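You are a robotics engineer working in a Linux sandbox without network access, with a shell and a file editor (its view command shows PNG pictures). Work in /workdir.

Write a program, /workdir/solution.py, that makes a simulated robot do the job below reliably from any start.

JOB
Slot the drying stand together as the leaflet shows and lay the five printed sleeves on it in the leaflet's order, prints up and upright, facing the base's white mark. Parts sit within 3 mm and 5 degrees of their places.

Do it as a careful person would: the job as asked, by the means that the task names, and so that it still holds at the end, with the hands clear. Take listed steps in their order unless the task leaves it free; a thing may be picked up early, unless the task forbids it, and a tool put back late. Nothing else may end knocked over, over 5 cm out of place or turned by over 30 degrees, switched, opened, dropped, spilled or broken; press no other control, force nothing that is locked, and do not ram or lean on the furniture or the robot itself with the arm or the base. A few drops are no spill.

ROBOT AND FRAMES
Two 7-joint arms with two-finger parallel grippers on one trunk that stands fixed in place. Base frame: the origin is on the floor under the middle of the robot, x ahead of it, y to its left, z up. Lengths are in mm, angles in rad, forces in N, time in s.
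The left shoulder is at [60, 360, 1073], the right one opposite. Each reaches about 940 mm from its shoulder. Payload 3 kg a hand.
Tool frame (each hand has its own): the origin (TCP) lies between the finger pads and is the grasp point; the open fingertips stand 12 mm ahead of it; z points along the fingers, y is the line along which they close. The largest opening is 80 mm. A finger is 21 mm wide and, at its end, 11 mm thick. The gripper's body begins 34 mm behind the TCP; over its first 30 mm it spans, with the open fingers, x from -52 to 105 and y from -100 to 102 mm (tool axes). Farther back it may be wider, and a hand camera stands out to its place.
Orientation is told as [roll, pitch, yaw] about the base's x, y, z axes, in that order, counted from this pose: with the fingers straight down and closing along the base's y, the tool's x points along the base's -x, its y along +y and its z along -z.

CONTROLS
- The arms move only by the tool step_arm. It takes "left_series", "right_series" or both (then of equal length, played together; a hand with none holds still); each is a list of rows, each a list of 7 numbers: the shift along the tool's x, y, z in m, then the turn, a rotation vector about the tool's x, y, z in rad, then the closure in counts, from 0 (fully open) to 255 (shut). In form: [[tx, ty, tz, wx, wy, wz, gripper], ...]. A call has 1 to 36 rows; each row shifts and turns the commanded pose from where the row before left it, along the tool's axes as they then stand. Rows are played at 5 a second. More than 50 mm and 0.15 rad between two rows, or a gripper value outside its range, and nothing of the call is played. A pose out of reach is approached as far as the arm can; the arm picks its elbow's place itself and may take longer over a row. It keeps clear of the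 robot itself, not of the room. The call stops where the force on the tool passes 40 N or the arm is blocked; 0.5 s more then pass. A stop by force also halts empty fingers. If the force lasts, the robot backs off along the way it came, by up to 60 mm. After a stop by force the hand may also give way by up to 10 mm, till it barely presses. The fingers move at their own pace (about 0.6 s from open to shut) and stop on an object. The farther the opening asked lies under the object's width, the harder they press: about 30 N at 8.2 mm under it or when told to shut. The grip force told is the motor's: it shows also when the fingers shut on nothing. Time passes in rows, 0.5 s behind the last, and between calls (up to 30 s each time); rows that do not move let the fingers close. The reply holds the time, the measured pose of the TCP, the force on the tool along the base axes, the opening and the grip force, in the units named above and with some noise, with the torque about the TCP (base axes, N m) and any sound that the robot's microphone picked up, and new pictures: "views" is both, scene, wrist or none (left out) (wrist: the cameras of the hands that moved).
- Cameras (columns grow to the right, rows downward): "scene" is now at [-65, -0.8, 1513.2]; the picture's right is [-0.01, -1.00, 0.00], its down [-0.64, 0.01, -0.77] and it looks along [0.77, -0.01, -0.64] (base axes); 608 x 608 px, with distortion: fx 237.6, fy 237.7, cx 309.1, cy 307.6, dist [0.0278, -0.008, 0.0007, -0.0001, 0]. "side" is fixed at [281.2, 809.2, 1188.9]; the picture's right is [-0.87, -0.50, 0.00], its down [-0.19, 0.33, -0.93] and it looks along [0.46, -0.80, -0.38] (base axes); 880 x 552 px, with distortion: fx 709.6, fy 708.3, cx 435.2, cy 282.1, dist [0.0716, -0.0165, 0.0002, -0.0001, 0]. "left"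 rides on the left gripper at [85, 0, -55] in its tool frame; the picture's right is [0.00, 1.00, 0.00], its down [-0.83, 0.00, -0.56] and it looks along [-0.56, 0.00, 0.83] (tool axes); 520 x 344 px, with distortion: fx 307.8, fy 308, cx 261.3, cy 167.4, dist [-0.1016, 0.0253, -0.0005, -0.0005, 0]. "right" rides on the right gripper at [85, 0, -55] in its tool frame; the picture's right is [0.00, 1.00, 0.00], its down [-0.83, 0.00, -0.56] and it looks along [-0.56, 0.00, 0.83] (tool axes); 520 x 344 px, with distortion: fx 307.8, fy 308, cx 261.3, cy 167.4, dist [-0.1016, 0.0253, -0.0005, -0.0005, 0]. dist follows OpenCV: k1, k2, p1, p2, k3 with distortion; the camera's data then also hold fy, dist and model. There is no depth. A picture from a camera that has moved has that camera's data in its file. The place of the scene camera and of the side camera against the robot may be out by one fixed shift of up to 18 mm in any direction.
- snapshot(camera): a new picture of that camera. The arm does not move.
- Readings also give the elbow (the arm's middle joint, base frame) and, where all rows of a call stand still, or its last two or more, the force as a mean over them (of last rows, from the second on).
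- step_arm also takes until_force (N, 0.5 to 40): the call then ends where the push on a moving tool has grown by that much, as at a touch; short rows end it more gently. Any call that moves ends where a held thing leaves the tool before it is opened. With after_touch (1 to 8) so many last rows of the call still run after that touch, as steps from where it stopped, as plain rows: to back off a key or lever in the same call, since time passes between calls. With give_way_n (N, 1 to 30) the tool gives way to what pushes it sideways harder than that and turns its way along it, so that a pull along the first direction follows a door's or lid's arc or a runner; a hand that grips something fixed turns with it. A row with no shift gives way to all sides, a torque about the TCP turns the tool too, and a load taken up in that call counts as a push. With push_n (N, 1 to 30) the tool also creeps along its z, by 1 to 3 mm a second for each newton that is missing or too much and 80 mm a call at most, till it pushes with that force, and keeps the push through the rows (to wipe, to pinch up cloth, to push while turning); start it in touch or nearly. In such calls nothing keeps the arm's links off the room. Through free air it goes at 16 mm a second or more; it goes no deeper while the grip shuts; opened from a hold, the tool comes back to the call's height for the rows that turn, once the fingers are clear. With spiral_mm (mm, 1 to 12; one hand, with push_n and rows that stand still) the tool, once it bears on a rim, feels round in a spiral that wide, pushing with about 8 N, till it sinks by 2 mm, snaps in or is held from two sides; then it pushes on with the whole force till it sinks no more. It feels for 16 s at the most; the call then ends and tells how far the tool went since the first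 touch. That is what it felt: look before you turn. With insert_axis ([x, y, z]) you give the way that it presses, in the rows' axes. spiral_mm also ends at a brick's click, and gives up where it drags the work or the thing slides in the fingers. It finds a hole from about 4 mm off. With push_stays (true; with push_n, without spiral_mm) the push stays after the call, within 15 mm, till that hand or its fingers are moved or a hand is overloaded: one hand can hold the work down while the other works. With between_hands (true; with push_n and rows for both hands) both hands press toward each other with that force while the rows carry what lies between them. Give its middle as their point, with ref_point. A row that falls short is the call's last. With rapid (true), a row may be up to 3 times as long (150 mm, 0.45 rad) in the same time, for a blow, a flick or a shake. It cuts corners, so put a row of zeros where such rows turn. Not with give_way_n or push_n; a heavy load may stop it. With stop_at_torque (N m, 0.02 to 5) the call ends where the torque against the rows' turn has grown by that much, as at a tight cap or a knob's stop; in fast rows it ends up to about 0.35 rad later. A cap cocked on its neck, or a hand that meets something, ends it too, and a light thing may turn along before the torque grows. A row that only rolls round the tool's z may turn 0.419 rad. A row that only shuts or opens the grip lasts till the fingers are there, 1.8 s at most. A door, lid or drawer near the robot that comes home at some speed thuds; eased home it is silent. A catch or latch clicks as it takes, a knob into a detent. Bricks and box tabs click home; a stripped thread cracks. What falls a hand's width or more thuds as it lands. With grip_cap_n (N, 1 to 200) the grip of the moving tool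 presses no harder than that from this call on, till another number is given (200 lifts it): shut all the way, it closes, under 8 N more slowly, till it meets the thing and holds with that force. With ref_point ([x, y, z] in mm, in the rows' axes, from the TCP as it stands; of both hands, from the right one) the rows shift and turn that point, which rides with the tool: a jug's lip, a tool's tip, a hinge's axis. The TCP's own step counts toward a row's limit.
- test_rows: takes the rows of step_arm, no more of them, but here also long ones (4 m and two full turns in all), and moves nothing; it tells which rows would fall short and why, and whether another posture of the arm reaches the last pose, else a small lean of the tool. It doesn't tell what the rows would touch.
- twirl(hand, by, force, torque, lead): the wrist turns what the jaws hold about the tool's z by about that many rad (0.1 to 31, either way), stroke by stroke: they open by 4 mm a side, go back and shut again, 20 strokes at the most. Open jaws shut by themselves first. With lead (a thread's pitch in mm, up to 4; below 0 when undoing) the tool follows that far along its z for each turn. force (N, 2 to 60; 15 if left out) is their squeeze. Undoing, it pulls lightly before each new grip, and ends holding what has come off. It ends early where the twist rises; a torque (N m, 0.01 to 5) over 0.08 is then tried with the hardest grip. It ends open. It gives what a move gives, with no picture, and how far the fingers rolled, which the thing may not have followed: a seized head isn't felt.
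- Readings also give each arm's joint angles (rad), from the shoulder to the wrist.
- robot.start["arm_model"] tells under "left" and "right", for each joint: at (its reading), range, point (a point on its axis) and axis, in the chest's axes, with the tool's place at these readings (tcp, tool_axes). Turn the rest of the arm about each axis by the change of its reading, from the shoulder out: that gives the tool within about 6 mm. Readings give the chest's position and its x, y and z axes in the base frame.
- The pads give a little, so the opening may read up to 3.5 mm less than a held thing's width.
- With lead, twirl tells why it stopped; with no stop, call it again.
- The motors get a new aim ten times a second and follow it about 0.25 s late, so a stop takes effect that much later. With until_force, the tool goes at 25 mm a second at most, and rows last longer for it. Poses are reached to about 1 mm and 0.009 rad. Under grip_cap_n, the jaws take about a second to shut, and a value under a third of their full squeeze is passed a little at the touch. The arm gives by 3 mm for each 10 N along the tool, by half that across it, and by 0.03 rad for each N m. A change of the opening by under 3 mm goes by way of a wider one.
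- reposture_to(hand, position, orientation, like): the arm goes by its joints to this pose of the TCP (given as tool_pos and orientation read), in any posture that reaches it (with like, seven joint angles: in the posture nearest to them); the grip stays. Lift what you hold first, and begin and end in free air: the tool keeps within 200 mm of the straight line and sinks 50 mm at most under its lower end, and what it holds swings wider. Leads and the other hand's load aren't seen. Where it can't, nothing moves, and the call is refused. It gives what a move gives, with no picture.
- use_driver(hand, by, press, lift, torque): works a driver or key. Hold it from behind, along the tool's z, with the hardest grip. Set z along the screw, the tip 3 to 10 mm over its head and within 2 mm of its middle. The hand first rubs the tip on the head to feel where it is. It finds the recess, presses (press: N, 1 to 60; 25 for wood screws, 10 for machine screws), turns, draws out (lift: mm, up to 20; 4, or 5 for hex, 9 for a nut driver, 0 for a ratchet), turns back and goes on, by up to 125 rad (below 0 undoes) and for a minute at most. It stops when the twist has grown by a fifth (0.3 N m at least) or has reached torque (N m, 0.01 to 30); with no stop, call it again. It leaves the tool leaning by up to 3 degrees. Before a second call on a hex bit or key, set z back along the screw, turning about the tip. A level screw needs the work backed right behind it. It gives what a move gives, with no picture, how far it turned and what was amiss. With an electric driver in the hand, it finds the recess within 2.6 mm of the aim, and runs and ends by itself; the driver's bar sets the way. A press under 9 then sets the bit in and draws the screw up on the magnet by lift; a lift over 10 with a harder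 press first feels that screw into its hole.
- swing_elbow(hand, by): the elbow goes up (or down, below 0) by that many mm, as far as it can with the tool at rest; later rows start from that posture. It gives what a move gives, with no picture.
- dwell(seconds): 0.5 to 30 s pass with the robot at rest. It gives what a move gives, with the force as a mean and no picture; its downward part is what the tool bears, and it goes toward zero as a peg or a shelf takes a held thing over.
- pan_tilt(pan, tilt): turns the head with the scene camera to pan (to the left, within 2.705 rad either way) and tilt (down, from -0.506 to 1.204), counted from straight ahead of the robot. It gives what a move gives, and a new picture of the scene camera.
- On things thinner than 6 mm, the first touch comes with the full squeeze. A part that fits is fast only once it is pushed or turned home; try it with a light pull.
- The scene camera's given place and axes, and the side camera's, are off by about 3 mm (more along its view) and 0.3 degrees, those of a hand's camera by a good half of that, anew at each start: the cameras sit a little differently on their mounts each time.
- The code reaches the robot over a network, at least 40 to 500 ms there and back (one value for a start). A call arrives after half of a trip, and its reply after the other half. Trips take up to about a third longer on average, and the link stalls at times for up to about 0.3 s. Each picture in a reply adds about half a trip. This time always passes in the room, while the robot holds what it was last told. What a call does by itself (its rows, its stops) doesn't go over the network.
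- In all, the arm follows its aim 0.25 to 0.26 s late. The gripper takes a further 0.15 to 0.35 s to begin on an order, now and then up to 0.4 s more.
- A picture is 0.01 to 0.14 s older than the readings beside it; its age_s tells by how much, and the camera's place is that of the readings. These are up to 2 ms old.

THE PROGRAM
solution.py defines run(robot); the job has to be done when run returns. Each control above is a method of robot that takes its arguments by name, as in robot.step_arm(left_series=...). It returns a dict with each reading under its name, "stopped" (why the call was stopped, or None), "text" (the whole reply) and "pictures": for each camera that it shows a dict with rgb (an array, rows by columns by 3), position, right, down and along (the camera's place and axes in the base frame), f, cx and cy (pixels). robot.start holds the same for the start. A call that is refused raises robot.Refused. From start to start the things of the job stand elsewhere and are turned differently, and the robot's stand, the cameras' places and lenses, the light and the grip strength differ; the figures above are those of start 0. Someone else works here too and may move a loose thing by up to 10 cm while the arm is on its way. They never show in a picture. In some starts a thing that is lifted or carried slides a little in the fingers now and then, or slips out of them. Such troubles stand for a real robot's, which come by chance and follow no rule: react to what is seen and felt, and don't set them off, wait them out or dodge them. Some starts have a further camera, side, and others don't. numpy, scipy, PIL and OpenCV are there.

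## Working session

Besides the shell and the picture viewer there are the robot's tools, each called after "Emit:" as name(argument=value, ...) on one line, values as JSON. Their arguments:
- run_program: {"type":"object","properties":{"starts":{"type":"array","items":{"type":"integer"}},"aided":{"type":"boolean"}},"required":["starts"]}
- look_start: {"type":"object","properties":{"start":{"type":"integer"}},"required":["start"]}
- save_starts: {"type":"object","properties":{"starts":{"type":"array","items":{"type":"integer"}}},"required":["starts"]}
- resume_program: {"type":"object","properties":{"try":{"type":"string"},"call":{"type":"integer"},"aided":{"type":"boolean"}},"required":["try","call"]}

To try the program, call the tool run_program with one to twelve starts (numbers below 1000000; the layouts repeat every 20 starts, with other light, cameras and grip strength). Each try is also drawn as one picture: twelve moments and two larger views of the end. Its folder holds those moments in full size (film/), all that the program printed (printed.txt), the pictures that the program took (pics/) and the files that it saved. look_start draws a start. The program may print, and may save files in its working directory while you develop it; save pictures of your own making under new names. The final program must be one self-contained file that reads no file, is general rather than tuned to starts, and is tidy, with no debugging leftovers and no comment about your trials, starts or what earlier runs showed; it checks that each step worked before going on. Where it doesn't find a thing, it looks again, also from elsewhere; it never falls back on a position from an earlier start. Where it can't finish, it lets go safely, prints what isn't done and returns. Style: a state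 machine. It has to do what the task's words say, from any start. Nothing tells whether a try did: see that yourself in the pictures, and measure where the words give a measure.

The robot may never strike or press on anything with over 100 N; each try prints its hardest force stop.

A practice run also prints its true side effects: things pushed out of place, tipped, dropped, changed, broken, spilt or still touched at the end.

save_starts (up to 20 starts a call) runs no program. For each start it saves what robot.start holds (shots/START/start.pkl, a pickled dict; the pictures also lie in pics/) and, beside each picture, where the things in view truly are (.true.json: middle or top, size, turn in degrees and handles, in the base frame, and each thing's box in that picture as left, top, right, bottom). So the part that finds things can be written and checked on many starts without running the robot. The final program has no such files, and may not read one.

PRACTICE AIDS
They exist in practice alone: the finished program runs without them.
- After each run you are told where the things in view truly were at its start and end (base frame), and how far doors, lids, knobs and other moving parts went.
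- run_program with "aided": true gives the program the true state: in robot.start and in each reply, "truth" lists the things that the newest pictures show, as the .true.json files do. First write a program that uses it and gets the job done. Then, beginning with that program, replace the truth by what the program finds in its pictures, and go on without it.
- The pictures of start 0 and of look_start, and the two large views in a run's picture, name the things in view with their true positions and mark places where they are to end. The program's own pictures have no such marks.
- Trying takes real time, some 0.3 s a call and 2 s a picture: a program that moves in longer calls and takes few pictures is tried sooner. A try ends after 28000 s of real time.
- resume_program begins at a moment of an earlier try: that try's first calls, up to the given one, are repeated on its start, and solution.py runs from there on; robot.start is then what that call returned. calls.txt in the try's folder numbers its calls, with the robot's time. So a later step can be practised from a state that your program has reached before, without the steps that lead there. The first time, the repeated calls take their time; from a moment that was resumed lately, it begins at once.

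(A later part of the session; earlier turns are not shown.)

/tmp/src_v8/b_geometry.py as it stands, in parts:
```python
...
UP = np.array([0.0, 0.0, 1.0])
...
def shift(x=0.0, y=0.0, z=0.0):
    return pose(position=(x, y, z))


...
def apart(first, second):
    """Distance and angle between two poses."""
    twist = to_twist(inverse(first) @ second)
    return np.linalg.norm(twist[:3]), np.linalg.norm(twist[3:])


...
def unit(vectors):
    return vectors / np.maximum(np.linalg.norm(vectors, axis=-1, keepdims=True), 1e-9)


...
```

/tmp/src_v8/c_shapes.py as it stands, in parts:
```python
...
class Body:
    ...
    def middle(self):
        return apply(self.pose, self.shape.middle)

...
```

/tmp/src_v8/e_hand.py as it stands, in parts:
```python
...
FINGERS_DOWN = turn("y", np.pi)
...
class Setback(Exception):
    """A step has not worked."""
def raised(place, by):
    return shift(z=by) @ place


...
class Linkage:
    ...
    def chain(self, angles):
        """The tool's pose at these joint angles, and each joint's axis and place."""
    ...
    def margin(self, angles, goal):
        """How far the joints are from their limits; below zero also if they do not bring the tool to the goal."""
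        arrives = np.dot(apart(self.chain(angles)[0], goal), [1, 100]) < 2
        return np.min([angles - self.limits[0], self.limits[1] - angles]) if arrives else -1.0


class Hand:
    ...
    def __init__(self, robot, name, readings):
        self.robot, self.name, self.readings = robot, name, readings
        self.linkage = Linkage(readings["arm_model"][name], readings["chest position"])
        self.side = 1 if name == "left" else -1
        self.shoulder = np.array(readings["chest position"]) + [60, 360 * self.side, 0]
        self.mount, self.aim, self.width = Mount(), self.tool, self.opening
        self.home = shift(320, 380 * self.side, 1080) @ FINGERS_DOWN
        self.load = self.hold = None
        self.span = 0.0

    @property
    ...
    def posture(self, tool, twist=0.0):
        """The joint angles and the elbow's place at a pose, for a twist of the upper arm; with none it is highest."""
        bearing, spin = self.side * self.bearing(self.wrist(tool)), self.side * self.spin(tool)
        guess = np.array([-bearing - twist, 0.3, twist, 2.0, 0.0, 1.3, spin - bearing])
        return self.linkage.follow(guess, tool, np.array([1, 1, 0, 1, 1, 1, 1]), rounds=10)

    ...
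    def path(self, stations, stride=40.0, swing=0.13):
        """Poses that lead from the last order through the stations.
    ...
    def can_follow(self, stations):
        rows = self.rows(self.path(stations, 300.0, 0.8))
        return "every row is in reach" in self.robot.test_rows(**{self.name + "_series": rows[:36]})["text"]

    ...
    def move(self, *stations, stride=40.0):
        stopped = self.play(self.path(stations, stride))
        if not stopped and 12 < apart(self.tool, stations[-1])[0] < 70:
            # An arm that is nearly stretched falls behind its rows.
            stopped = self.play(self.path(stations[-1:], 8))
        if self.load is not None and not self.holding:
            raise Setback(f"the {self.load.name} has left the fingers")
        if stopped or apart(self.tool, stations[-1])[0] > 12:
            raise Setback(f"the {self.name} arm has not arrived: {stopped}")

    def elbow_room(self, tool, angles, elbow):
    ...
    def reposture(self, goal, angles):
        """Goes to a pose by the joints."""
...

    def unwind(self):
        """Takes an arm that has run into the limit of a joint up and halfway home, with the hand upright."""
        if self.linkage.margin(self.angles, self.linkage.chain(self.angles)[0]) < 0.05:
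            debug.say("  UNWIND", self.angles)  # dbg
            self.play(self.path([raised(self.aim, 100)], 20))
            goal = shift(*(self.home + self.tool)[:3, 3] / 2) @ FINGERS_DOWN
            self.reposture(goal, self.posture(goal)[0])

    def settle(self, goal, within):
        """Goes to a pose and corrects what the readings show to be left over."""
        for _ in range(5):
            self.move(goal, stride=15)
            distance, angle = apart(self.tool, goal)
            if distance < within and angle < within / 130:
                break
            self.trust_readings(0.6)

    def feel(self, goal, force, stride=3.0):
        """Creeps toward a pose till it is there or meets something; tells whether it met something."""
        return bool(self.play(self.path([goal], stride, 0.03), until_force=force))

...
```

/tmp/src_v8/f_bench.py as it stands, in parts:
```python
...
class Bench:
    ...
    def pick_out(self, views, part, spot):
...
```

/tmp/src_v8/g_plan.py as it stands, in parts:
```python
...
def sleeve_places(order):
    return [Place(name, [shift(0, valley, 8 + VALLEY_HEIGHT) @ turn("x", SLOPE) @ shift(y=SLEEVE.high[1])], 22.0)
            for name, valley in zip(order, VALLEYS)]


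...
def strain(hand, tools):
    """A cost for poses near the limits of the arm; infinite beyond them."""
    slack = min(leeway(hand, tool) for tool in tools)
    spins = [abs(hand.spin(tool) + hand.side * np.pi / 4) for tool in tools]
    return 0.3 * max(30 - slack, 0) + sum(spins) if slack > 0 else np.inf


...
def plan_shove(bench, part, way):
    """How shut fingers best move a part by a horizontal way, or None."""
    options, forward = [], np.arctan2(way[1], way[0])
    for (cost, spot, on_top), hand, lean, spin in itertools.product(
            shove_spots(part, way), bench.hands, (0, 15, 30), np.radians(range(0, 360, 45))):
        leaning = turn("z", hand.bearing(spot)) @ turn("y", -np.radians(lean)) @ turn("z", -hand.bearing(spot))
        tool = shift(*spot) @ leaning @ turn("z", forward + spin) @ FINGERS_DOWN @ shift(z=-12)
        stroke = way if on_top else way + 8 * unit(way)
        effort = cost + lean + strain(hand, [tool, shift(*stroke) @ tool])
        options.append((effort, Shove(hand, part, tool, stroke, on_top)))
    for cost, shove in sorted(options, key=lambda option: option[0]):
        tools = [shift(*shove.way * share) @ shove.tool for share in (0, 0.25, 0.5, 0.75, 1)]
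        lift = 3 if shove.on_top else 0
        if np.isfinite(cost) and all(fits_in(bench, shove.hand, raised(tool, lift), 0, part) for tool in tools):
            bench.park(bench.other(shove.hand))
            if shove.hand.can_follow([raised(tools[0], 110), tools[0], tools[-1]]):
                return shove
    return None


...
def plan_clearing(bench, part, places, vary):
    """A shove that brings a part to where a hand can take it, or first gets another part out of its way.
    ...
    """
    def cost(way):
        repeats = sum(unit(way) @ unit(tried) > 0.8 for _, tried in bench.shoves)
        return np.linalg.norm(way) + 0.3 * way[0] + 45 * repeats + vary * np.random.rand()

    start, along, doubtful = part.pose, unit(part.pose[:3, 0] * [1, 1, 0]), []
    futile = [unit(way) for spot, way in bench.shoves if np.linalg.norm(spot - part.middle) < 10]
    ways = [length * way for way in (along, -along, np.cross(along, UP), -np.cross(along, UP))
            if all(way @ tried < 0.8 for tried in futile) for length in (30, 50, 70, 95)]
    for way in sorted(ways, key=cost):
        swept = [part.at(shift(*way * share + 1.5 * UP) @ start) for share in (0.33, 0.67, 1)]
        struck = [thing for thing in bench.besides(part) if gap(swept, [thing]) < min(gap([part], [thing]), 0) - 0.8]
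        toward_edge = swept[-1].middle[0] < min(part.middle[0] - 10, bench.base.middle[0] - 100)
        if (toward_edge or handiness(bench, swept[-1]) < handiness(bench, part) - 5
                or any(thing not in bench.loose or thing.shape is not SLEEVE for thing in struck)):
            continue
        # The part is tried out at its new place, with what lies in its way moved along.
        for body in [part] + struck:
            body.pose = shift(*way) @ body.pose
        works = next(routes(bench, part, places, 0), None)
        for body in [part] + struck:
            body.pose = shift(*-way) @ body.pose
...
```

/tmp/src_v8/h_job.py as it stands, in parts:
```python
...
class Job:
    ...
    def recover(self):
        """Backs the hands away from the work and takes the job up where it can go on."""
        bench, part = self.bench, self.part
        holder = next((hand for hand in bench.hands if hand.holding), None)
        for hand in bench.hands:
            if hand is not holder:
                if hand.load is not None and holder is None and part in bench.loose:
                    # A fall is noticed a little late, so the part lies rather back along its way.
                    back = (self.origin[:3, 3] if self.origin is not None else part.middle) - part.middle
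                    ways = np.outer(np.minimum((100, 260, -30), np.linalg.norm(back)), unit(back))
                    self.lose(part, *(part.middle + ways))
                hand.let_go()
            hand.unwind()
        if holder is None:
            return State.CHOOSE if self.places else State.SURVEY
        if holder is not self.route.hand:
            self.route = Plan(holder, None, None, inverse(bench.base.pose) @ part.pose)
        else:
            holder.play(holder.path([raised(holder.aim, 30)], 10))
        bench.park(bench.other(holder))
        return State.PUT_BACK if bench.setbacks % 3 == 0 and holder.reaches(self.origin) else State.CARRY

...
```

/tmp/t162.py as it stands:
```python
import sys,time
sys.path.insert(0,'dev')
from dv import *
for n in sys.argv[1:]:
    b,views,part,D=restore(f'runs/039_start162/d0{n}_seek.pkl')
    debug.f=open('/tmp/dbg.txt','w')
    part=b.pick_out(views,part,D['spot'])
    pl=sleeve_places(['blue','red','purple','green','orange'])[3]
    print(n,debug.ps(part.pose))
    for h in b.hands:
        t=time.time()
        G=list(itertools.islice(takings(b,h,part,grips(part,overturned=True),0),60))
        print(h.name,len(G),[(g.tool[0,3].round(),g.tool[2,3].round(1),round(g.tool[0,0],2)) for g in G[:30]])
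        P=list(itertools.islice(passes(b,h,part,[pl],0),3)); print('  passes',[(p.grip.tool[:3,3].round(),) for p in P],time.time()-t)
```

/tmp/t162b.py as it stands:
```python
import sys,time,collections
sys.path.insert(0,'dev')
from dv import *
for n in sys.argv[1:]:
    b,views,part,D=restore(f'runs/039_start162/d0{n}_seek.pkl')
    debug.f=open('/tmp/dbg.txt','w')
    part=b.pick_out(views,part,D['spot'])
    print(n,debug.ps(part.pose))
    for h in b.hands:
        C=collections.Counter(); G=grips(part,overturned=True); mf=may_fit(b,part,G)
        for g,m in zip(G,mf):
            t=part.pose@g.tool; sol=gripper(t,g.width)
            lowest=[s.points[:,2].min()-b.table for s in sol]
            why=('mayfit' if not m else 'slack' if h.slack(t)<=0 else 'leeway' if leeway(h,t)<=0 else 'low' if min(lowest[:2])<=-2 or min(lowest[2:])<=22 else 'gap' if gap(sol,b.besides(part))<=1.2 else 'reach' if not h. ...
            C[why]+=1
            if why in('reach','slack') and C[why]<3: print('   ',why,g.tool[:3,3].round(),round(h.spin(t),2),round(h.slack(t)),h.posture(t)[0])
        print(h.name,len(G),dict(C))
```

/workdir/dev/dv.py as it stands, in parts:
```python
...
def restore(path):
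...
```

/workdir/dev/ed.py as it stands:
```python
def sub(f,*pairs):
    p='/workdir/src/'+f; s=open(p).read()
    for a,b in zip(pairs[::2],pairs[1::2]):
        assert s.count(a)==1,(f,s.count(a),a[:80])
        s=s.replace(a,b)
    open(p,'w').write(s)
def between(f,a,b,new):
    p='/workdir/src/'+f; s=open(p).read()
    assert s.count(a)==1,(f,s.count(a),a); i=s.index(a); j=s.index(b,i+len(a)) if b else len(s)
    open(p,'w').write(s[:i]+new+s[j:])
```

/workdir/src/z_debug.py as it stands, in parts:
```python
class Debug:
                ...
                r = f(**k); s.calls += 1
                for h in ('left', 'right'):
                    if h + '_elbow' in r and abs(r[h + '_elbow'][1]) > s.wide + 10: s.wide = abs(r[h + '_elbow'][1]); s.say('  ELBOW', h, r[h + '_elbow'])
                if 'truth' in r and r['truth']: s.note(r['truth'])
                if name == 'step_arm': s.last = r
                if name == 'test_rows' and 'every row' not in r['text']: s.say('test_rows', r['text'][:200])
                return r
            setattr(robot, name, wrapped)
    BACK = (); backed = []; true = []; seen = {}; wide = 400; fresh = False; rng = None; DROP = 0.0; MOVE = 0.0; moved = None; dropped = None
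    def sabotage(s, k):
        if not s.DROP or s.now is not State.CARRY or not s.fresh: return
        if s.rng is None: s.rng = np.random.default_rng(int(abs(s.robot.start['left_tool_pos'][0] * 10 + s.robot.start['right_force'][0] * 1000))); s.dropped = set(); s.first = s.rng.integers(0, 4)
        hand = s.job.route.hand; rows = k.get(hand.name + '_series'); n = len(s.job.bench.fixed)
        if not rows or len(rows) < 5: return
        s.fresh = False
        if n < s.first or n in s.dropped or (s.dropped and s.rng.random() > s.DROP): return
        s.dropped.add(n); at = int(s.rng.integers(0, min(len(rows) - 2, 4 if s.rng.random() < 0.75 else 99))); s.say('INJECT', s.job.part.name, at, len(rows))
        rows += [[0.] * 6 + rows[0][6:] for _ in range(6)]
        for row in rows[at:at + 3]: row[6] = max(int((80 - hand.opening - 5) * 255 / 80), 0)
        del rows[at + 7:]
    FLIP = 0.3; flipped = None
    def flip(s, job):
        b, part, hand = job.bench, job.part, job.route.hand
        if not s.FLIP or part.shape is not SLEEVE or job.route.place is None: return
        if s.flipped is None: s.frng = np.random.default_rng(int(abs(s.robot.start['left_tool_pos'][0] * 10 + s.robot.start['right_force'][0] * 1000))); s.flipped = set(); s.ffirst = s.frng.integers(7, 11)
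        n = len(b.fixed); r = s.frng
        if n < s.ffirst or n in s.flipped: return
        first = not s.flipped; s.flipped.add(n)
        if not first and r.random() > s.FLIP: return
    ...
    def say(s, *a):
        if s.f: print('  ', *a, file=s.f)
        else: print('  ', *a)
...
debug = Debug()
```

Emit:
run_program(starts=[175], aided=true)

```text
start 175: the program ran to its end; ended at 55 s after 98 calls; force stops 0; side effects: none; picture: runs/040_start175/film.png
truly, at the start (base frame, mm): stand base middle [480.0, 60.0, 753.0], turned -88.0 degrees; cross bearer middle [462.0, 324.0, 772.0], turned 0.0 degrees; cross bearer middle [462.0, 288.0, 772.0], turned 0.0 degrees; cross bearer middle [462.0, 252.0, 772.0], turned 0.0 degrees; toothed rail middle [462.0, 396.0, 776.0], turned 0.0 degrees; side guard middle [462.0, 468.0, 776.0], turned 0.0 degrees; toothed rail middle [462.0, 360.0, 776.0], turned 0.0 degrees; side guard middle [462.0, 432.0, 776.0], turned 0.0 degrees; orange printed sleeve middle [542.0, -258.0, 759.0], turned -90.0 degrees; green printed sleeve middle [338.0, -260.0, 759.0], turned -90.0 degrees; purple printed sleeve middle [610.0, -258.0, 759.0], turned -90.0 degrees; red printed sleeve middle [474.0, -259.0, 759.0], turned -90.0 degrees; blue printed sleeve middle [406.0, -260.0, 759.0], turned -90.0 degrees; slat board middle [462.0, 360.0, 749.0], turned -90.0 degrees; sleeve board middle [474.0, -259.0, 749.0], turned -90.0 degrees; leaflet middle [793.0, 67.0, 873.0], turned -84.0 degrees
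truly, at the end (base frame, mm): stand base middle [480.0, 60.0, 753.0], turned -88.0 degrees; cross bearer middle [462.0, 324.0, 772.0], turned 0.0 degrees; cross bearer middle [462.0, 288.0, 772.0], turned 0.0 degrees; cross bearer middle [462.0, 252.0, 772.0], turned 0.0 degrees; toothed rail middle [462.0, 396.0, 776.0], turned 0.0 degrees; side guard middle [462.0, 468.0, 776.0], turned 0.0 degrees; toothed rail middle [462.0, 360.0, 776.0], turned 0.0 degrees; side guard middle [462.0, 432.0, 776.0], turned 0.0 degrees; orange printed sleeve middle [542.0, -258.0, 759.0], turned -90.0 degrees; green printed sleeve middle [338.0, -260.0, 759.0], turned -90.0 degrees; purple printed sleeve middle [610.0, -258.0, 759.0], turned -90.0 degrees; red printed sleeve middle [474.0, -259.0, 759.0], turned -90.0 degrees; blue printed sleeve middle [406.0, -260.0, 759.0], turned -90.0 degrees; slat board middle [462.0, 360.0, 749.0], turned -90.0 degrees; sleeve board middle [474.0, -259.0, 749.0], turned -90.0 degrees
.461]
left_elbow: [241.2, 139.0, 1231.6]
left hand out of reach, approached as far as the arm can: row 1 (row 1: the arm would meet the other arm; short by 13.0 mm and 0.0 rad)
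right_tool_pos: [317.1, -380.9, 1078.4]
right_orientation: [0.002, 
[ 388.3 -266.4  837.4] [ 0.763  0.82   0.401  1.529 -0.384  0.866  0.461] [241.2, 139.0, 1231.6]
(0, 0, 90) left hand would fall short: row 1 (row 1: the arm would meet the other arm; short by 91.0 mm and 0.0 rad; no clear posture reaches the last pose from here; it does with the tool turned by [-0.175, 0.192, 0.0] rad about the base axes)
(40, 0, 90) every row is in reach
(0, 40, 90) left hand would fall short: row 1 (row 1: the arm would meet the other arm; short by 99.0 mm and 0.0 rad; another posture of the arm reaches the last pose)
(40, 40, 90) every row is in reach
(70, 0, 90) every row is in reach
(70, 70, 90) every row is in reach
(0, 100, 90) every row is in reach
t: 21.1
left_tool_pos: [425.4, -223.9, 929.4]
left_orientation: [-0.002, -0.005, -0.838]
left_force:
[ 425.4 -223.9  929.4] [ 0.641  0.62   0.447  1.62  -0.307  0.967  0.351] [233.6, 183.3, 1287.2]
t: 25.3
left_tool_pos: [324.1, 379.8, 1077.4]
left_orientation: [-0.002, -0.002, -0.002]
left_force:
[ 324.1  379.8 1077.4] [-0.021 -0.974 -0.049  2.843 -0.04   1.271 -0.038] [-153.4, 359.2, 1318.9]
830 340 -100:1(-59,1) -150:1(-61,1) -200:1(-63,1) -250:0(-65,0) -300:0(-67,0)
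830 380 -100:1(-55,1) -150:1(-58,1) -200:1(-60,1) -250:1(-62,0) -300:0(-64,0)
830 420 -100:1(-52,1) -150:1(-55,1) -200:1(-57,1) -250:1(-59,1) -300:1(-61,1)
830 460 -100:1(-49,1) -150:1(-52,1) -200:1(-54,1) -250:1(-57,1) -300:1(-59,1)
830 520 -100:1(-45,1) -150:1(-48,1) -200:1(-51,1) -250:1(-53,1) -300:1(-55,0)
930 340 -100:1(-59,1) -150:1(-61,1) -200:1(-63,0) -250:0(-65,0) -300:0(-67,0)
930 380 -100:1(-55,1) -150:1(-58,1) -200:1(-60,1) -250:0(-62,0) -300:0(-64,0)
930 420 -100:1(-52,1) -150:1(-55,1) -200:1(-57,1) -250:1(-59,1) -300:0(-61,0)
930 460 -100:1(-49,1) -150:1(-52,1) -200:1(-54,1) -250:1(-57,1) -300:0(-59,0)
930 520 -100:1(-45,1) -150:1(-48,1) -200:1(-51,1) -250:1(-53,1) -300:0(-55,0)
1030 340 -100:1(-59,1) -150:1(-61,1) -200:1(-63,0) -250:0(-65,0) -300:0(-67,0)
1030 380 -100:1(-55,1) -150:1(-58,1) -200:1(-60,0) -250:1(-62,0) -300:0(-64,0)
1030 420 -100:1(-52,1) -150:1(-55,1) -200:1(-57,0) -250:1(-59,0) -300:0(-61,0)
1030 460 -100:1(-49,1) -150:1(-52,1) -200:1(-54,1) -250:1(-57,0) -300:1(-59,0)
1030 520 -100:1(-45,1) -150:1(-48,1) -200:1(-51,1) -250:1(-53,1) -300:0(-55,0)
```

```bash
cd /workdir && python3 - <<'E'
import sys; sys.path.insert(0,'dev')
from ed import *
between('e_hand.py','    def unwind(self):','    def settle','''    def get_free(self):
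        """Takes a stuck arm up at a slant and, if a joint is at its limit, by its joints to an upright hand."""
        debug.say("  UNWIND", self.angles)  # dbg
        way = unit(([600, 200 * self.side, 0] - self.aim[:3, 3]) * [1, 1, 0])
        self.feel(shift(*90 * way + 100 * UP) @ self.aim, 8, stride=5)
        self.stuck = False
        if self.linkage.margin(self.angles, self.linkage.chain(self.angles)[0]) < 0.05:
            goal = shift(*(self.home + self.tool)[:3, 3] / 2) @ FINGERS_DOWN
            self.reposture(goal, self.posture(goal)[0])

''')
sub('e_hand.py','''        self.span = 0.0
''','''        self.span, self.stuck = 0.0, False
''','''        if stopped or apart(self.tool, stations[-1])[0] > 12:
            raise Setback(f"the {self.name} arm has not arrived: {stopped}")
''','''        if stopped:
            raise Setback(f"the {self.name} arm has been stopped: {stopped}")
        if apart(self.tool, stations[-1])[0] > 12:
            self.stuck = True
            raise Setback(f"the {self.name} arm has got stuck")
''')
sub('h_job.py','''            hand.unwind()
''','''            if hand.stuck:
                hand.get_free()
''')
sub('g_plan.py','effort = cost + lean + strain(hand, [tool, shift(*stroke) @ tool])','effort = cost + lean + strain(hand, [tool, shift(*stroke) @ tool]) + max(-hand.side * spot[1], 0) / 20',
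 'can_follow([raised(tools[0], 110), tools[0], tools[-1]])','can_follow([raised(tools[0], 110), tools[0], tools[-1], raised(tools[-1], 110)])')
E
grep -v "best_fit\|  #" runs/039_start175/log.txt | awk '/INJECT/{f=1} f' | grep -v "^ *swing\|ELBOW\|^CHOOSE\|^ *gone\|^FIND\|refit" | cut -c1-200 | head -34; ls runs/039_start175/*seek.jpg
```

```text
   INJECT flip blue
     NEW 303 blue printed sleeve [433.0, -175.0, 1002.0] -130.0 23
     NEW 304 blue printed sleeve [467.0, -47.0, 1007.0] 174.0 62
     NEW 305 blue printed sleeve [478.0, 60.0, 1007.0] -180.0 90
     NEW 323 blue printed sleeve [430.0, -234.0, 962.0] -96.0 169
     NEW 324 blue printed sleeve [419.0, -270.0, 796.0] -93.0 180
     NEW 325 blue printed sleeve [419.0, -270.0, 759.0] -93.0 180
   SETBACK carry: injected flip
RECOVER blue call=326 t=648.9 wall=512
   stand (479.5,61.0,767.2|-88.0,0.0) 0.82
   sought blue (419.1,-269.5,761.1|-93.1,179.9) 0.98 536
   truth sought blue printed sleeve [419.0, -270.0, 759.0] -93.0 180 mine [ 419.1 -269.5  759.6] (419.1,-269.5,761.1|-93.1,179.9)
PLAN blue call=346 t=682.1 wall=564
   test_rows left hand would fall short: row 3, 4, 5 (row 3: the arm would meet the other arm; short by 38.0 mm and 0.052 rad; another posture of the arm reaches the last pose)
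   test_rows left hand would fall short: row 3, 4, 5 (row 3: the arm would meet the other arm; short by 38.0 mm and 0.0 rad; another posture of the arm reaches the last pose)
   test_rows left hand would fall short: row 3, 4, 5 (row 3: the arm would meet the other arm; short by 38.0 mm and 0.087 rad; another posture of the arm reaches the last pose)
   test_rows left hand would fall short: row 4, 5, 6 (row 4: the arm would meet the other arm; short by 42.0 mm and 0.157 rad; another posture of the arm reaches the last pose)
   test_rows left hand would fall short: row 5, 6, 7 (row 5: the arm would meet the other arm; short by 41.0 mm and 0.192 rad; another posture of the arm reaches the last pose)
   test_rows left hand would fall short: row 5, 6, 7 (row 5: the arm would meet the other arm; short by 42.0 mm and 0.262 rad; another posture of the arm reaches the last pose)
SHOVE blue call=354 t=712.5 wall=580
   shove left green [-30.    1.6   0. ] (337.1,-256.8,773.1|132.4,165.0) True
   SETBACK shove: the green has to be moved
     NEW 359 green printed sleeve [309.0, -260.0, 759.0] -89.0 18
     NEW 360 green printed sleeve [294.0, -260.0, 752.0] -90.0 28
   stand (479.2,61.3,767.2|-87.9,0.0) 0.82
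   sought green (295.0,-259.9,750.5|-89.5,29.4) 0.97 1256
   truth sought green printed sleeve [294.0, -260.0, 752.0] -90.0 28 mine [ 294.2 -259.9  751.8] (295.0,-259.9,750.5|-89.5,29.4)
PLAN blue call=377 t=759.9 wall=623
SHOVE blue call=378 t=759.9 wall=636
   shove left blue [-30.    1.6   0. ] (419.1,-269.5,773.6|131.9,180.0) True
   SETBACK shove: the blue has to be moved
     NEW 383 blue printed sleeve [395.0, -269.0, 759.0] -94.0 180
   SETBACK find: the left arm has not arrived: None
RECOVER blue call=385 t=796.0 wall=646
runs/039_start175/d0346_seek.jpg
runs/039_start175/d0377_seek.jpg
```

```bash
cd /workdir && sed -i 's#039_start162#039_start175#; s#\[3\]$#[0]#' /tmp/t162.py /tmp/t162b.py && python3 /tmp/t162.py 346 2>&1 | sed 's/np.float64//g'; python3 /tmp/t162b.py 346 2>&1 | sed 's/np.float64//g'
```

```text
346 (419.1,-269.5,761.1|-93.1,179.9)
left 0 []
  passes [] 0.6175544261932373
right 0 []
  passes [] 0.9228317737579346
346 (419.1,-269.5,761.1|-93.1,179.9)
    slack [ 0. -0. -2.] -4.77 -55 [ 1.06   0.896 -0.     1.629  0.576  0.356 -4.224]
    slack [ 0. -0. -2.] -4.77 -52 [ 1.047  0.906  0.     1.581  0.295  0.465 -3.972]
left 294 {'gap': 74, 'slack': 90, 'mayfit': 130}
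    slack [ 0. -0. -2.] -1.63 -26 [ 0.276  0.33  -0.     2.616 -0.86   0.465  2.727]
    slack [ 0. -0. -2.] -1.63 -14 [ 0.214  0.32   0.     2.657 -0.816  0.327  2.636]
right 294 {'slack': 37, 'gap': 125, 'mayfit': 130, 'leeway': 2}
```

```bash
cd /workdir && python3 - <<'E'
import sys; sys.path.insert(0,'dev')
from ed import *
sub('g_plan.py','for length in (30, 50, 70, 95)]','for length in (16, 30, 50, 70, 95)]',
'''        toward_edge = swept[-1].middle[0] < min(part.middle[0] - 10, bench.base.middle[0] - 100)
''','''        nearest = min(body.middle[0] for body in [part] + struck)
        toward_edge = way[0] < min(-10, bench.base.middle[0] - 100 - nearest)
''')
E
cat > /tmp/t175.py <<'E'
import sys,time
sys.path.insert(0,'dev')
from dv import *
b,views,part,D=restore('runs/039_start175/d0346_seek.pkl')
debug.f=open('/tmp/dbg.txt','w')
part=b.pick_out(views,part,D['spot'])
pl=sleeve_places(['blue','red','purple','green','orange'])[0]
t=time.time(); s=plan_clearing(b,part,[pl],0); print(s.hand.name,s.part.name,s.way,s.on_top,time.time()-t)
E
python3 /tmp/t175.py; sed -n '/^def plan_clearing/,/^def needed/p' src/g_plan.py
```

```text
right blue [-15.976   0.877   0.   ] True 0.532581090927124
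def plan_clearing(bench, part, places, vary):
    """A shove that brings a part to where a hand can take it, or first gets another part out of its way.

    If no shove is sure to do that, the one is made that gives the part the most room.
    """
    def cost(way):
        repeats = sum(unit(way) @ unit(tried) > 0.8 for _, tried in bench.shoves)
        return np.linalg.norm(way) + 0.3 * way[0] + 45 * repeats + vary * np.random.rand()

    start, along, doubtful = part.pose, unit(part.pose[:3, 0] * [1, 1, 0]), []
    futile = [unit(way) for spot, way in bench.shoves if np.linalg.norm(spot - part.middle) < 10]
    ways = [length * way for way in (along, -along, np.cross(along, UP), -np.cross(along, UP))
            if all(way @ tried < 0.8 for tried in futile) for length in (16, 30, 50, 70, 95)]
    for way in sorted(ways, key=cost):
        swept = [part.at(shift(*way * share + 1.5 * UP) @ start) for share in (0.33, 0.67, 1)]
        struck = [thing for thing in bench.besides(part) if gap(swept, [thing]) < min(gap([part], [thing]), 0) - 0.8]
        nearest = min(body.middle[0] for body in [part] + struck)
        toward_edge = way[0] < min(-10, bench.base.middle[0] - 100 - nearest)
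        if (toward_edge or handiness(bench, swept[-1]) < handiness(bench, part) - 5
                or any(thing not in bench.loose or thing.shape is not SLEEVE for thing in struck)):
            continue
        # The part is tried out at its new place, with what lies in its way moved along.
        for body in [part] + struck:
            body.pose = shift(*way) @ body.pose
        works = next(routes(bench, part, places, 0), None)
        for body in [part] + struck:
            body.pose = shift(*-way) @ body.pose
        foremost = max([part] + struck, key=lambda body: body.middle @ way)
        shove = works and plan_shove(bench, foremost, way)
        if shove:
            return shove
        if not works:
            doubtful.append((gap(swept[-1:], bench.besides(part)) + handiness(bench, swept[-1]), foremost, way))
    doubtful.sort(key=lambda option: -(option[0] // 10))
    return next(filter(None, (plan_shove(bench, body, way) for _, body, way in doubtful)), None)


def needed_draw(bench, part, places, slack):
```

```bash
cd /workdir && python3 - <<'E'
import sys; sys.path.insert(0,'dev')
from ed import *
sub('g_plan.py','''    futile = [unit(way) for spot, way in bench.shoves if np.linalg.norm(spot - part.middle) < 10]
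''','''    futile = [unit(way) for spot, way in bench.shoves if np.linalg.norm(spot - part.middle) < np.linalg.norm(way) / 3]
''')
sub('z_debug.py','FLIP = 0.3','FLIP = 0.1','DROP = 0.0','DROP = 0.2')
E
python3 dev/build.py && python3 -m py_compile solution.py
```

```text
2217 lines
```

Emit:
run_program(starts=[175,160,163,164,166,167,179,161], aided=true)

```text
start 175: the program ran to its end; ended at 1509 s after 722 calls; force stops 0; side effects: none; picture: runs/041_start175/film.png
truly, at the start (base frame, mm): stand base middle [480.0, 60.0, 753.0], turned -88.0 degrees; cross bearer middle [462.0, 324.0, 772.0], turned 0.0 degrees; cross bearer middle [462.0, 288.0, 772.0], turned 0.0 degrees; cross bearer middle [462.0, 252.0, 772.0], turned 0.0 degrees; toothed rail middle [462.0, 396.0, 776.0], turned 0.0 degrees; side guard middle [462.0, 468.0, 776.0], turned 0.0 degrees; toothed rail middle [462.0, 360.0, 776.0], turned 0.0 degrees; side guard middle [462.0, 432.0, 776.0], turned 0.0 degrees; orange printed sleeve middle [542.0, -258.0, 759.0], turned -90.0 degrees; green printed sleeve middle [338.0, -260.0, 759.0], turned -90.0 degrees; purple printed sleeve middle [610.0, -258.0, 759.0], turned -90.0 degrees; red printed sleeve middle [474.0, -259.0, 759.0], turned -90.0 degrees; blue printed sleeve middle [406.0, -260.0, 759.0], turned -90.0 degrees; slat board middle [462.0, 360.0, 749.0], turned -90.0 degrees; sleeve board middle [474.0, -259.0, 749.0], turned -90.0 degrees; leaflet middle [793.0, 67.0, 873.0], turned -84.0 degrees
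truly, at the end (base frame, mm): stand base middle [480.0, 60.0, 753.0], turned -88.0 degrees; cross bearer middle [380.0, 57.0, 779.0], turned -88.0 degrees; cross bearer middle [480.0, 61.0, 779.0], turned -88.0 degrees; cross bearer middle [580.0, 64.0, 779.0], turned -88.0 degrees; toothed rail middle [483.0, -9.0, 803.0], turned 2.0 degrees; side guard middle [484.0, -72.0, 803.0], turned 2.0 degrees; toothed rail middle [478.0, 130.0, 803.0], turned 2.0 degrees; side guard middle [475.0, 193.0, 803.0], turned 2.0 degrees; orange printed sleeve middle [384.0, 56.0, 821.0], turned -88.0 degrees; green printed sleeve middle [434.0, 58.0, 821.0], turned -88.0 degrees; purple printed sleeve middle [484.0, 60.0, 821.0], turned -88.0 degrees; red printed sleeve middle [534.0, 61.0, 821.0], turned -88.0 degrees; blue printed sleeve middle [583.0, 64.0, 821.0], turned -88.0 degrees; slat board middle [462.0, 360.0, 749.0], turned -90.0 degrees; sleeve board middle [474.0, -259.0, 749.0], turned -90.0 degrees
carry: the bearer has left the fingers
carry: the guard has left the fingers
carry: injected flip
shove: the blue has to be moved
carry: injected flip
all done

start 160: the program ran to its end; ended at 813 s after 382 calls; force stops 0; side effects: none; picture: runs/041_start160/film.png
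truly, at the start (base frame, mm): stand base middle [730.0, -9.0, 753.0], turned -4.0 degrees; cross bearer middle [762.0, 274.0, 772.0], turned 0.0 degrees; cross bearer middle [762.0, 238.0, 772.0], turned 0.0 degrees; cross bearer middle [762.0, 202.0, 772.0], turned 0.0 degrees; toothed rail middle [762.0, 346.0, 776.0], turned 0.0 degrees; side guard middle [762.0, 418.0, 776.0], turned 0.0 degrees; toothed rail middle [762.0, 310.0, 776.0], turned 0.0 degrees; side guard middle [762.0, 382.0, 776.0], turned 0.0 degrees; orange printed sleeve middle [842.0, -330.0, 759.0], turned -93.0 degrees; green printed sleeve middle [639.0, -318.0, 759.0], turned -93.0 degrees; purple printed sleeve middle [910.0, -333.0, 759.0], turned -93.0 degrees; red printed sleeve middle [775.0, -326.0, 759.0], turned -93.0 degrees; blue printed sleeve middle [707.0, -322.0, 759.0], turned -93.0 degrees; slat board middle [762.0, 310.0, 749.0], turned -90.0 degrees
truly, at the end (base frame, mm): stand base middle [730.0, -9.0, 753.0], turned -4.0 degrees; cross bearer middle [790.0, 283.0, 763.0], turned 0.0 degrees; cross bearer middle [731.0, -10.0, 779.0], turned -4.0 degrees; cross bearer middle [737.0, 90.0, 779.0], turned -3.0 degrees; toothed rail middle [760.0, 346.0, 776.0], turned 0.0 degrees; side guard middle [761.0, 418.0, 776.0], turned 0.0 degrees; toothed rail middle [759.0, 314.0, 776.0], turned 0.0 degrees; side guard middle [760.0, 382.0, 776.0], turned 0.0 degrees; orange printed sleeve middle [842.0, -330.0, 759.0], turned -93.0 degrees; green printed sleeve middle [639.0, -318.0, 759.0], turned -93.0 degrees; purple printed sleeve middle [910.0, -333.0, 759.0], turned -93.0 degrees; red printed sleeve middle [775.0, -326.0, 759.0], turned -93.0 degrees; blue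 printed sleeve middle [707.0, -322.0, 759.0], turned -93.0 degrees
carry: the bearer has left the fingers
carry: the bearer has left the fingers
shove: the bearer has to be moved
shove: the bearer has to be moved
shove: the bearer has to be moved
shove: the bearer has to be moved
shove: the bearer has to be moved
shove: the bearer has to be moved
shove: the bearer has to be moved
shove: the bearer has to be moved
shove: the bearer has to be moved
shove: the bearer has to be moved
shove: the bearer has to be moved
too many setbacks in a row
not done: bearer, rail, rail, guard, guard, blue, red, purple, green, orange

start 163: the program ran to its end; ended at 1614 s after 767 calls; force stops 0; side effects: none; picture: runs/041_start163/film.png
truly, at the start (base frame, mm): stand base middle [598.0, -50.0, 753.0], turned -91.0 degrees; cross bearer middle [621.0, 224.0, 772.0], turned 0.0 degrees; cross bearer middle [621.0, 188.0, 772.0], turned 0.0 degrees; cross bearer middle [620.0, 152.0, 772.0], turned 0.0 degrees; toothed rail middle [621.0, 296.0, 776.0], turned 0.0 degrees; side guard middle [621.0, 368.0, 776.0], turned 0.0 degrees; toothed rail middle [621.0, 260.0, 776.0], turned 0.0 degrees; side guard middle [621.0, 332.0, 776.0], turned 0.0 degrees; orange printed sleeve middle [682.0, -378.0, 759.0], turned -87.0 degrees; green printed sleeve middle [478.0, -390.0, 759.0], turned -87.0 degrees; purple printed sleeve middle [750.0, -375.0, 759.0], turned -87.0 degrees; red printed sleeve middle [614.0, -382.0, 759.0], turned -87.0 degrees; blue printed sleeve middle [546.0, -386.0, 759.0], turned -87.0 degrees; slat board middle [621.0, 260.0, 749.0], turned -90.0 degrees; sleeve board middle [614.0, -382.0, 749.0], turned -87.0 degrees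; leaflet middle [928.0, -23.0, 873.0], turned -92.0 degrees
truly, at the end (base frame, mm): stand base middle [598.0, -51.0, 753.0], turned -91.0 degrees; cross bearer middle [498.0, -49.0, 779.0], turned 89.0 degrees; cross bearer middle [598.0, -51.0, 779.0], turned -91.0 degrees; cross bearer middle [698.0, -53.0, 779.0], turned -91.0 degrees; toothed rail middle [597.0, -121.0, 803.0], turned -1.0 degrees; side guard middle [595.0, -184.0, 803.0], turned 179.0 degrees; toothed rail middle [599.0, 19.0, 803.0], turned -1.0 degrees; side guard middle [600.0, 82.0, 803.0], turned -1.0 degrees; orange printed sleeve middle [501.0, -50.0, 821.0], turned -91.0 degrees; green printed sleeve middle [551.0, -50.0, 821.0], turned -91.0 degrees; purple printed sleeve middle [601.0, -51.0, 821.0], turned -91.0 degrees; red printed sleeve middle [651.0, -52.0, 821.0], turned -91.0 degrees; blue printed sleeve middle [701.0, -54.0, 821.0], turned -91.0 degrees; sleeve board middle [614.0, -382.0, 749.0], turned -87.0 degrees
carry: the bearer has left the fingers
carry: the guard has left the fingers
carry: the blue has left the fingers
carry: the red has left the fingers
pick: the fingers have met something beside the red
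carry: injected flip
carry: injected flip
all done

start 164: the program ran to its end; ended at 725 s after 342 calls; force stops 0; side effects: none; picture: runs/041_start164/film.png
truly, at the start (base frame, mm): stand base middle [671.0, 104.0, 753.0], turned -88.0 degrees; cross bearer middle [677.0, 369.0, 772.0], turned 0.0 degrees; cross bearer middle [677.0, 333.0, 772.0], turned 0.0 degrees; cross bearer middle [677.0, 297.0, 772.0], turned 0.0 degrees; toothed rail middle [676.0, 441.0, 776.0], turned 0.0 degrees; side guard middle [676.0, 512.0, 776.0], turned 0.0 degrees; toothed rail middle [676.0, 405.0, 776.0], turned 0.0 degrees; side guard middle [676.0, 476.0, 776.0], turned 0.0 degrees; orange printed sleeve middle [725.0, -235.0, 759.0], turned -90.0 degrees; green printed sleeve middle [521.0, -235.0, 759.0], turned -90.0 degrees; purple printed sleeve middle [793.0, -235.0, 759.0], turned -90.0 degrees; red printed sleeve middle [657.0, -235.0, 759.0], turned -90.0 degrees; blue printed sleeve middle [589.0, -235.0, 759.0], turned -90.0 degrees; sleeve board middle [657.0, -235.0, 749.0], turned -90.0 degrees
truly, at the end (base frame, mm): stand base middle [671.0, 104.0, 753.0], turned -88.0 degrees; cross bearer middle [571.0, 99.0, 779.0], turned -88.0 degrees; cross bearer middle [671.0, 103.0, 779.0], turned 92.0 degrees; cross bearer middle [771.0, 108.0, 779.0], turned -88.0 degrees; toothed rail middle [674.0, 33.0, 803.0], turned 2.0 degrees; side guard middle [676.0, 512.0, 776.0], turned 0.0 degrees; toothed rail middle [669.0, 173.0, 803.0], turned 2.0 degrees; side guard middle [677.0, 487.0, 780.0], turned 0.0 degrees; orange printed sleeve middle [725.0, -235.0, 759.0], turned -90.0 degrees; green printed sleeve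 middle [521.0, -235.0, 759.0], turned -90.0 degrees; purple printed sleeve middle [793.0, -235.0, 759.0], turned -90.0 degrees; red printed sleeve middle [657.0, -235.0, 759.0], turned -90.0 degrees; blue printed sleeve middle [589.0, -235.0, 759.0], turned -90.0 degrees
carry: the bearer has left the fingers
carry: the guard has left the fingers
shove: the guard has to be moved
shove: the guard has to be moved
plan: the guard cannot be taken to its place
plan: the guard cannot be taken to its place
plan: the guard cannot be taken to its place
plan: the guard cannot be taken to its place
plan: the guard cannot be taken to its place
plan: the guard cannot be taken to its place
plan: the guard cannot be taken to its place
plan: the guard cannot be taken to its place
plan: the guard cannot be taken to its place
too many setbacks in a row
not done: guard, guard, blue, red, purple, green, orange

start 166: the program ran to its end; ended at 1144 s after 655 calls; force stops 0; side effects: none; picture: runs/041_start166/film.png
truly, at the start (base frame, mm): stand base middle [687.0, -1.0, 753.0], turned -92.0 degrees; cross bearer middle [672.0, 277.0, 772.0], turned 3.0 degrees; cross bearer middle [674.0, 241.0, 772.0], turned 3.0 degrees; cross bearer middle [676.0, 205.0, 772.0], turned 3.0 degrees; toothed rail middle [667.0, 349.0, 776.0], turned 3.0 degrees; side guard middle [663.0, 421.0, 776.0], turned 3.0 degrees; toothed rail middle [669.0, 313.0, 776.0], turned 3.0 degrees; side guard middle [665.0, 385.0, 776.0], turned 3.0 degrees; orange printed sleeve middle [722.0, -339.0, 759.0], turned -92.0 degrees; green printed sleeve middle [518.0, -333.0, 759.0], turned -92.0 degrees; purple printed sleeve middle [790.0, -341.0, 759.0], turned -92.0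 degrees; red printed sleeve middle [654.0, -337.0, 759.0], turned -92.0 degrees; blue printed sleeve middle [586.0, -335.0, 759.0], turned -92.0 degrees; slat board middle [669.0, 313.0, 749.0], turned -87.0 degrees; sleeve board middle [654.0, -337.0, 749.0], turned -92.0 degrees
truly, at the end (base frame, mm): stand base middle [685.0, -2.0, 753.0], turned -92.0 degrees; cross bearer middle [585.0, 3.0, 779.0], turned -93.0 degrees; cross bearer middle [684.0, -2.0, 779.0], turned -93.0 degrees; cross bearer middle [784.0, -6.0, 779.0], turned -93.0 degrees; toothed rail middle [688.0, 68.0, 803.0], turned -3.0 degrees; side guard middle [679.0, -134.0, 803.0], turned 177.0 degrees; toothed rail middle [681.0, -71.0, 803.0], turned -3.0 degrees; side guard middle [690.0, 131.0, 803.0], turned -3.0 degrees; orange printed sleeve middle [588.0, 2.0, 821.0], turned -93.0 degrees; green printed sleeve middle [638.0, 0.0, 821.0], turned -93.0 degrees; purple printed sleeve middle [688.0, -3.0, 821.0], turned -93.0 degrees; red printed sleeve middle [738.0, -5.0, 821.0], turned -93.0 degrees; blue printed sleeve middle [788.0, -8.0, 821.0], turned -93.0 degrees
carry: the rail has left the fingers
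carry: the rail has left the fingers
carry: the guard has left the fingers
carry: the red has left the fingers
shove: the red has to be moved
carry: the purple has left the fingers
carry: the green has left the fingers
all done

start 167: the program ran to its end; ended at 3058 s after 1371 calls; force stops 0; side effects: dr green on the floor; picture: runs/041_start167/film.png
truly, at the start (base frame, mm): stand base middle [589.0, -63.0, 753.0], turned -91.0 degrees; cross bearer middle [578.0, 227.0, 772.0], turned 1.0 degrees; cross bearer middle [579.0, 191.0, 772.0], turned 1.0 degrees; cross bearer middle [579.0, 155.0, 772.0], turned 1.0 degrees; toothed rail middle [577.0, 299.0, 776.0], turned 1.0 degrees; side guard middle [576.0, 370.0, 776.0], turned 1.0 degrees; toothed rail middle [578.0, 263.0, 776.0], turned 1.0 degrees; side guard middle [577.0, 335.0, 776.0], turned 1.0 degrees; orange printed sleeve middle [632.0, -363.0, 759.0], turned -89.0 degrees; green printed sleeve middle [428.0, -365.0, 759.0], turned -89.0 degrees; purple printed sleeve middle [700.0, -362.0, 759.0], turned -89.0 degrees; red printed sleeve middle [564.0, -364.0, 759.0], turned -89.0 degrees; blue printed sleeve middle [496.0, -365.0, 759.0], turned -89.0 degrees; slat board middle [578.0, 263.0, 749.0], turned -89.0 degrees; sleeve board middle [564.0, -364.0, 749.0], turned -89.0 degrees
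truly, at the end (base frame, mm): stand base middle [589.0, -63.0, 753.0], turned -91.0 degrees; cross bearer middle [489.0, -61.0, 779.0], turned -91.0 degrees; cross bearer middle [589.0, -63.0, 779.0], turned 89.0 degrees; cross bearer middle [689.0, -64.0, 779.0], turned -91.0 degrees; toothed rail middle [588.0, -133.0, 803.0], turned -1.0 degrees; side guard middle [587.0, -196.0, 803.0], turned -1.0 degrees; toothed rail middle [591.0, 7.0, 803.0], turned -1.0 degrees; side guard middle [592.0, 70.0, 803.0], turned -1.0 degrees; orange printed sleeve middle [632.0, -363.0, 759.0], turned -89.0 degrees; green printed sleeve middle [-228.0, -160.0, 1.0], turned 151.0 degrees; purple printed sleeve middle [593.0, -63.0, 821.0], turned -91.0 degrees; red printed sleeve middle [643.0, -64.0, 821.0], turned -91.0 degrees; blue printed sleeve middle [693.0, -65.0, 821.0], turned -91.0 degrees; sleeve board middle [564.0, -364.0, 749.0], turned -89.0 degrees; slat board middle [578.0, 263.0, 749.0], turned -89.0 degrees
carry: the bearer has left the fingers
carry: the bearer has left the fingers
carry: the rail has left the fingers
carry: injected flip
carry: the red has left the fingers
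carry: the green has left the fingers
find: no green is to be seen
find: no green is to be seen
find: no green is to be seen
find: no green is to be seen
find: no green is to be seen
find: no green is to be seen
find: no green is to be seen
find: no green is to be seen
find: no green is to be seen
find: no green is to be seen
find: no green is to be seen
too many setbacks in a row
not done: green, orange

start 179: the program ran to its end; ended at 1718 s after 865 calls; force stops 0; side effects: none; picture: runs/041_start179/film.png
truly, at the start (base frame, mm): stand base middle [496.0, 104.0, 753.0], turned -91.0 degrees; cross bearer middle [512.0, 374.0, 772.0], turned 0.0 degrees; cross bearer middle [512.0, 338.0, 772.0], turned 0.0 degrees; cross bearer middle [512.0, 302.0, 772.0], turned 0.0 degrees; toothed rail middle [512.0, 446.0, 776.0], turned 0.0 degrees; side guard middle [512.0, 518.0, 776.0], turned 0.0 degrees; toothed rail middle [512.0, 410.0, 776.0], turned 0.0 degrees; side guard middle [512.0, 482.0, 776.0], turned 0.0 degrees; orange printed sleeve middle [578.0, -230.0, 759.0], turned -99.0 degrees; green printed sleeve middle [377.0, -197.0, 759.0], turned -99.0 degrees; purple printed sleeve middle [645.0, -241.0, 759.0], turned -99.0 degrees; red printed sleeve middle [511.0, -219.0, 759.0], turned -99.0 degrees; blue printed sleeve middle [444.0, -208.0, 759.0], turned -99.0 degrees; sleeve board middle [511.0, -219.0, 749.0], turned -99.0 degrees; slat board middle [512.0, 410.0, 749.0], turned -90.0 degrees; leaflet middle [858.0, 99.0, 873.0], turned -84.0 degrees
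truly, at the end (base frame, mm): stand base middle [494.0, 104.0, 753.0], turned -91.0 degrees; cross bearer middle [394.0, 105.0, 779.0], turned -91.0 degrees; cross bearer middle [494.0, 104.0, 779.0], turned -91.0 degrees; cross bearer middle [594.0, 102.0, 779.0], turned -91.0 degrees; toothed rail middle [495.0, 174.0, 803.0], turned -1.0 degrees; side guard middle [492.0, -29.0, 803.0], turned -1.0 degrees; toothed rail middle [493.0, 33.0, 803.0], turned -1.0 degrees; side guard middle [496.0, 237.0, 803.0], turned 179.0 degrees; orange printed sleeve middle [398.0, 105.0, 821.0], turned -91.0 degrees; green printed sleeve middle [448.0, 104.0, 821.0], turned -91.0 degrees; purple printed sleeve middle [498.0, 103.0, 821.0], turned -91.0 degrees; red printed sleeve middle [548.0, 102.0, 821.0], turned -91.0 degrees; blue printed sleeve middle [598.0, 102.0, 821.0], turned -91.0 degrees; slat board middle [512.0, 410.0, 749.0], turned -90.0 degrees; sleeve board middle [511.0, -219.0, 749.0], turned -99.0 degrees
carry: the bearer has left the fingers
carry: the bearer has left the fingers
carry: the rail has left the fingers
shove: the rail has to be moved
pick: the rail has left the fingers
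pick: the fingers have missed the rail
carry: the guard has left the fingers
carry: injected flip
carry: injected flip
carry: the purple has left the fingers
carry: the green has left the fingers
all done

start 161: the program ran to its end; ended at 1878 s after 886 calls; force stops 3, the hardest at 40 N; side effects: none; picture: runs/041_start161/film.png
truly, at the start (base frame, mm): stand base middle [459.0, 39.0, 753.0], turned -91.0 degrees; cross bearer middle [462.0, 324.0, 772.0], turned 0.0 degrees; cross bearer middle [462.0, 288.0, 772.0], turned 0.0 degrees; cross bearer middle [462.0, 252.0, 772.0], turned 0.0 degrees; toothed rail middle [462.0, 396.0, 776.0], turned 0.0 degrees; side guard middle [462.0, 468.0, 776.0], turned 0.0 degrees; toothed rail middle [462.0, 360.0, 776.0], turned 0.0 degrees; side guard middle [462.0, 432.0, 776.0], turned 0.0 degrees; orange printed sleeve middle [528.0, -263.0, 759.0], turned -90.0 degrees; green printed sleeve middle [324.0, -263.0, 759.0], turned -90.0 degrees; purple printed sleeve middle [596.0, -263.0, 759.0], turned -90.0 degrees; red printed sleeve middle [460.0, -263.0, 759.0], turned -90.0 degrees; blue printed sleeve middle [392.0, -263.0, 759.0], turned -90.0 degrees; sleeve board middle [460.0, -263.0, 749.0], turned -90.0 degrees; slat board middle [462.0, 360.0, 749.0], turned -90.0 degrees; leaflet middle [798.0, 75.0, 873.0], turned -92.0 degrees
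truly, at the end (base frame, mm): stand base middle [459.0, 39.0, 753.0], turned -91.0 degrees; cross bearer middle [359.0, 41.0, 779.0], turned -91.0 degrees; cross bearer middle [459.0, 39.0, 779.0], turned -91.0 degrees; cross bearer middle [559.0, 37.0, 779.0], turned -91.0 degrees; toothed rail middle [457.0, -31.0, 803.0], turned -1.0 degrees; side guard middle [462.0, 172.0, 803.0], turned -1.0 degrees; toothed rail middle [460.0, 109.0, 803.0], turned -1.0 degrees; side guard middle [456.0, -94.0, 803.0], turned 179.0 degrees; orange printed sleeve middle [362.0, 40.0, 821.0], turned -91.0 degrees; green printed sleeve middle [412.0, 39.0, 821.0], turned -91.0 degrees; purple printed sleeve middle [462.0, 39.0, 821.0], turned -91.0 degrees; red printed sleeve middle [512.0, 36.0, 821.0], turned -91.0 degrees; blue printed sleeve middle [562.0, 36.0, 821.0], turned -91.0 degrees; slat board middle [462.0, 360.0, 749.0], turned -90.0 degrees; sleeve board middle [460.0, -263.0, 749.0], turned -90.0 degrees
carry: the bearer has left the fingers
carry: the guard has left the fingers
shove: the guard has to be moved
shove: the guard has to be moved
shove: the guard has to be moved
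shove: the guard has to be moved
shove: the guard has to be moved
shove: the guard has to be moved
shove: the guard has to be moved
shove: the guard has to be moved
shove: the guard has to be moved
carry: injected flip
carry: the orange has left the fingers
all done
```

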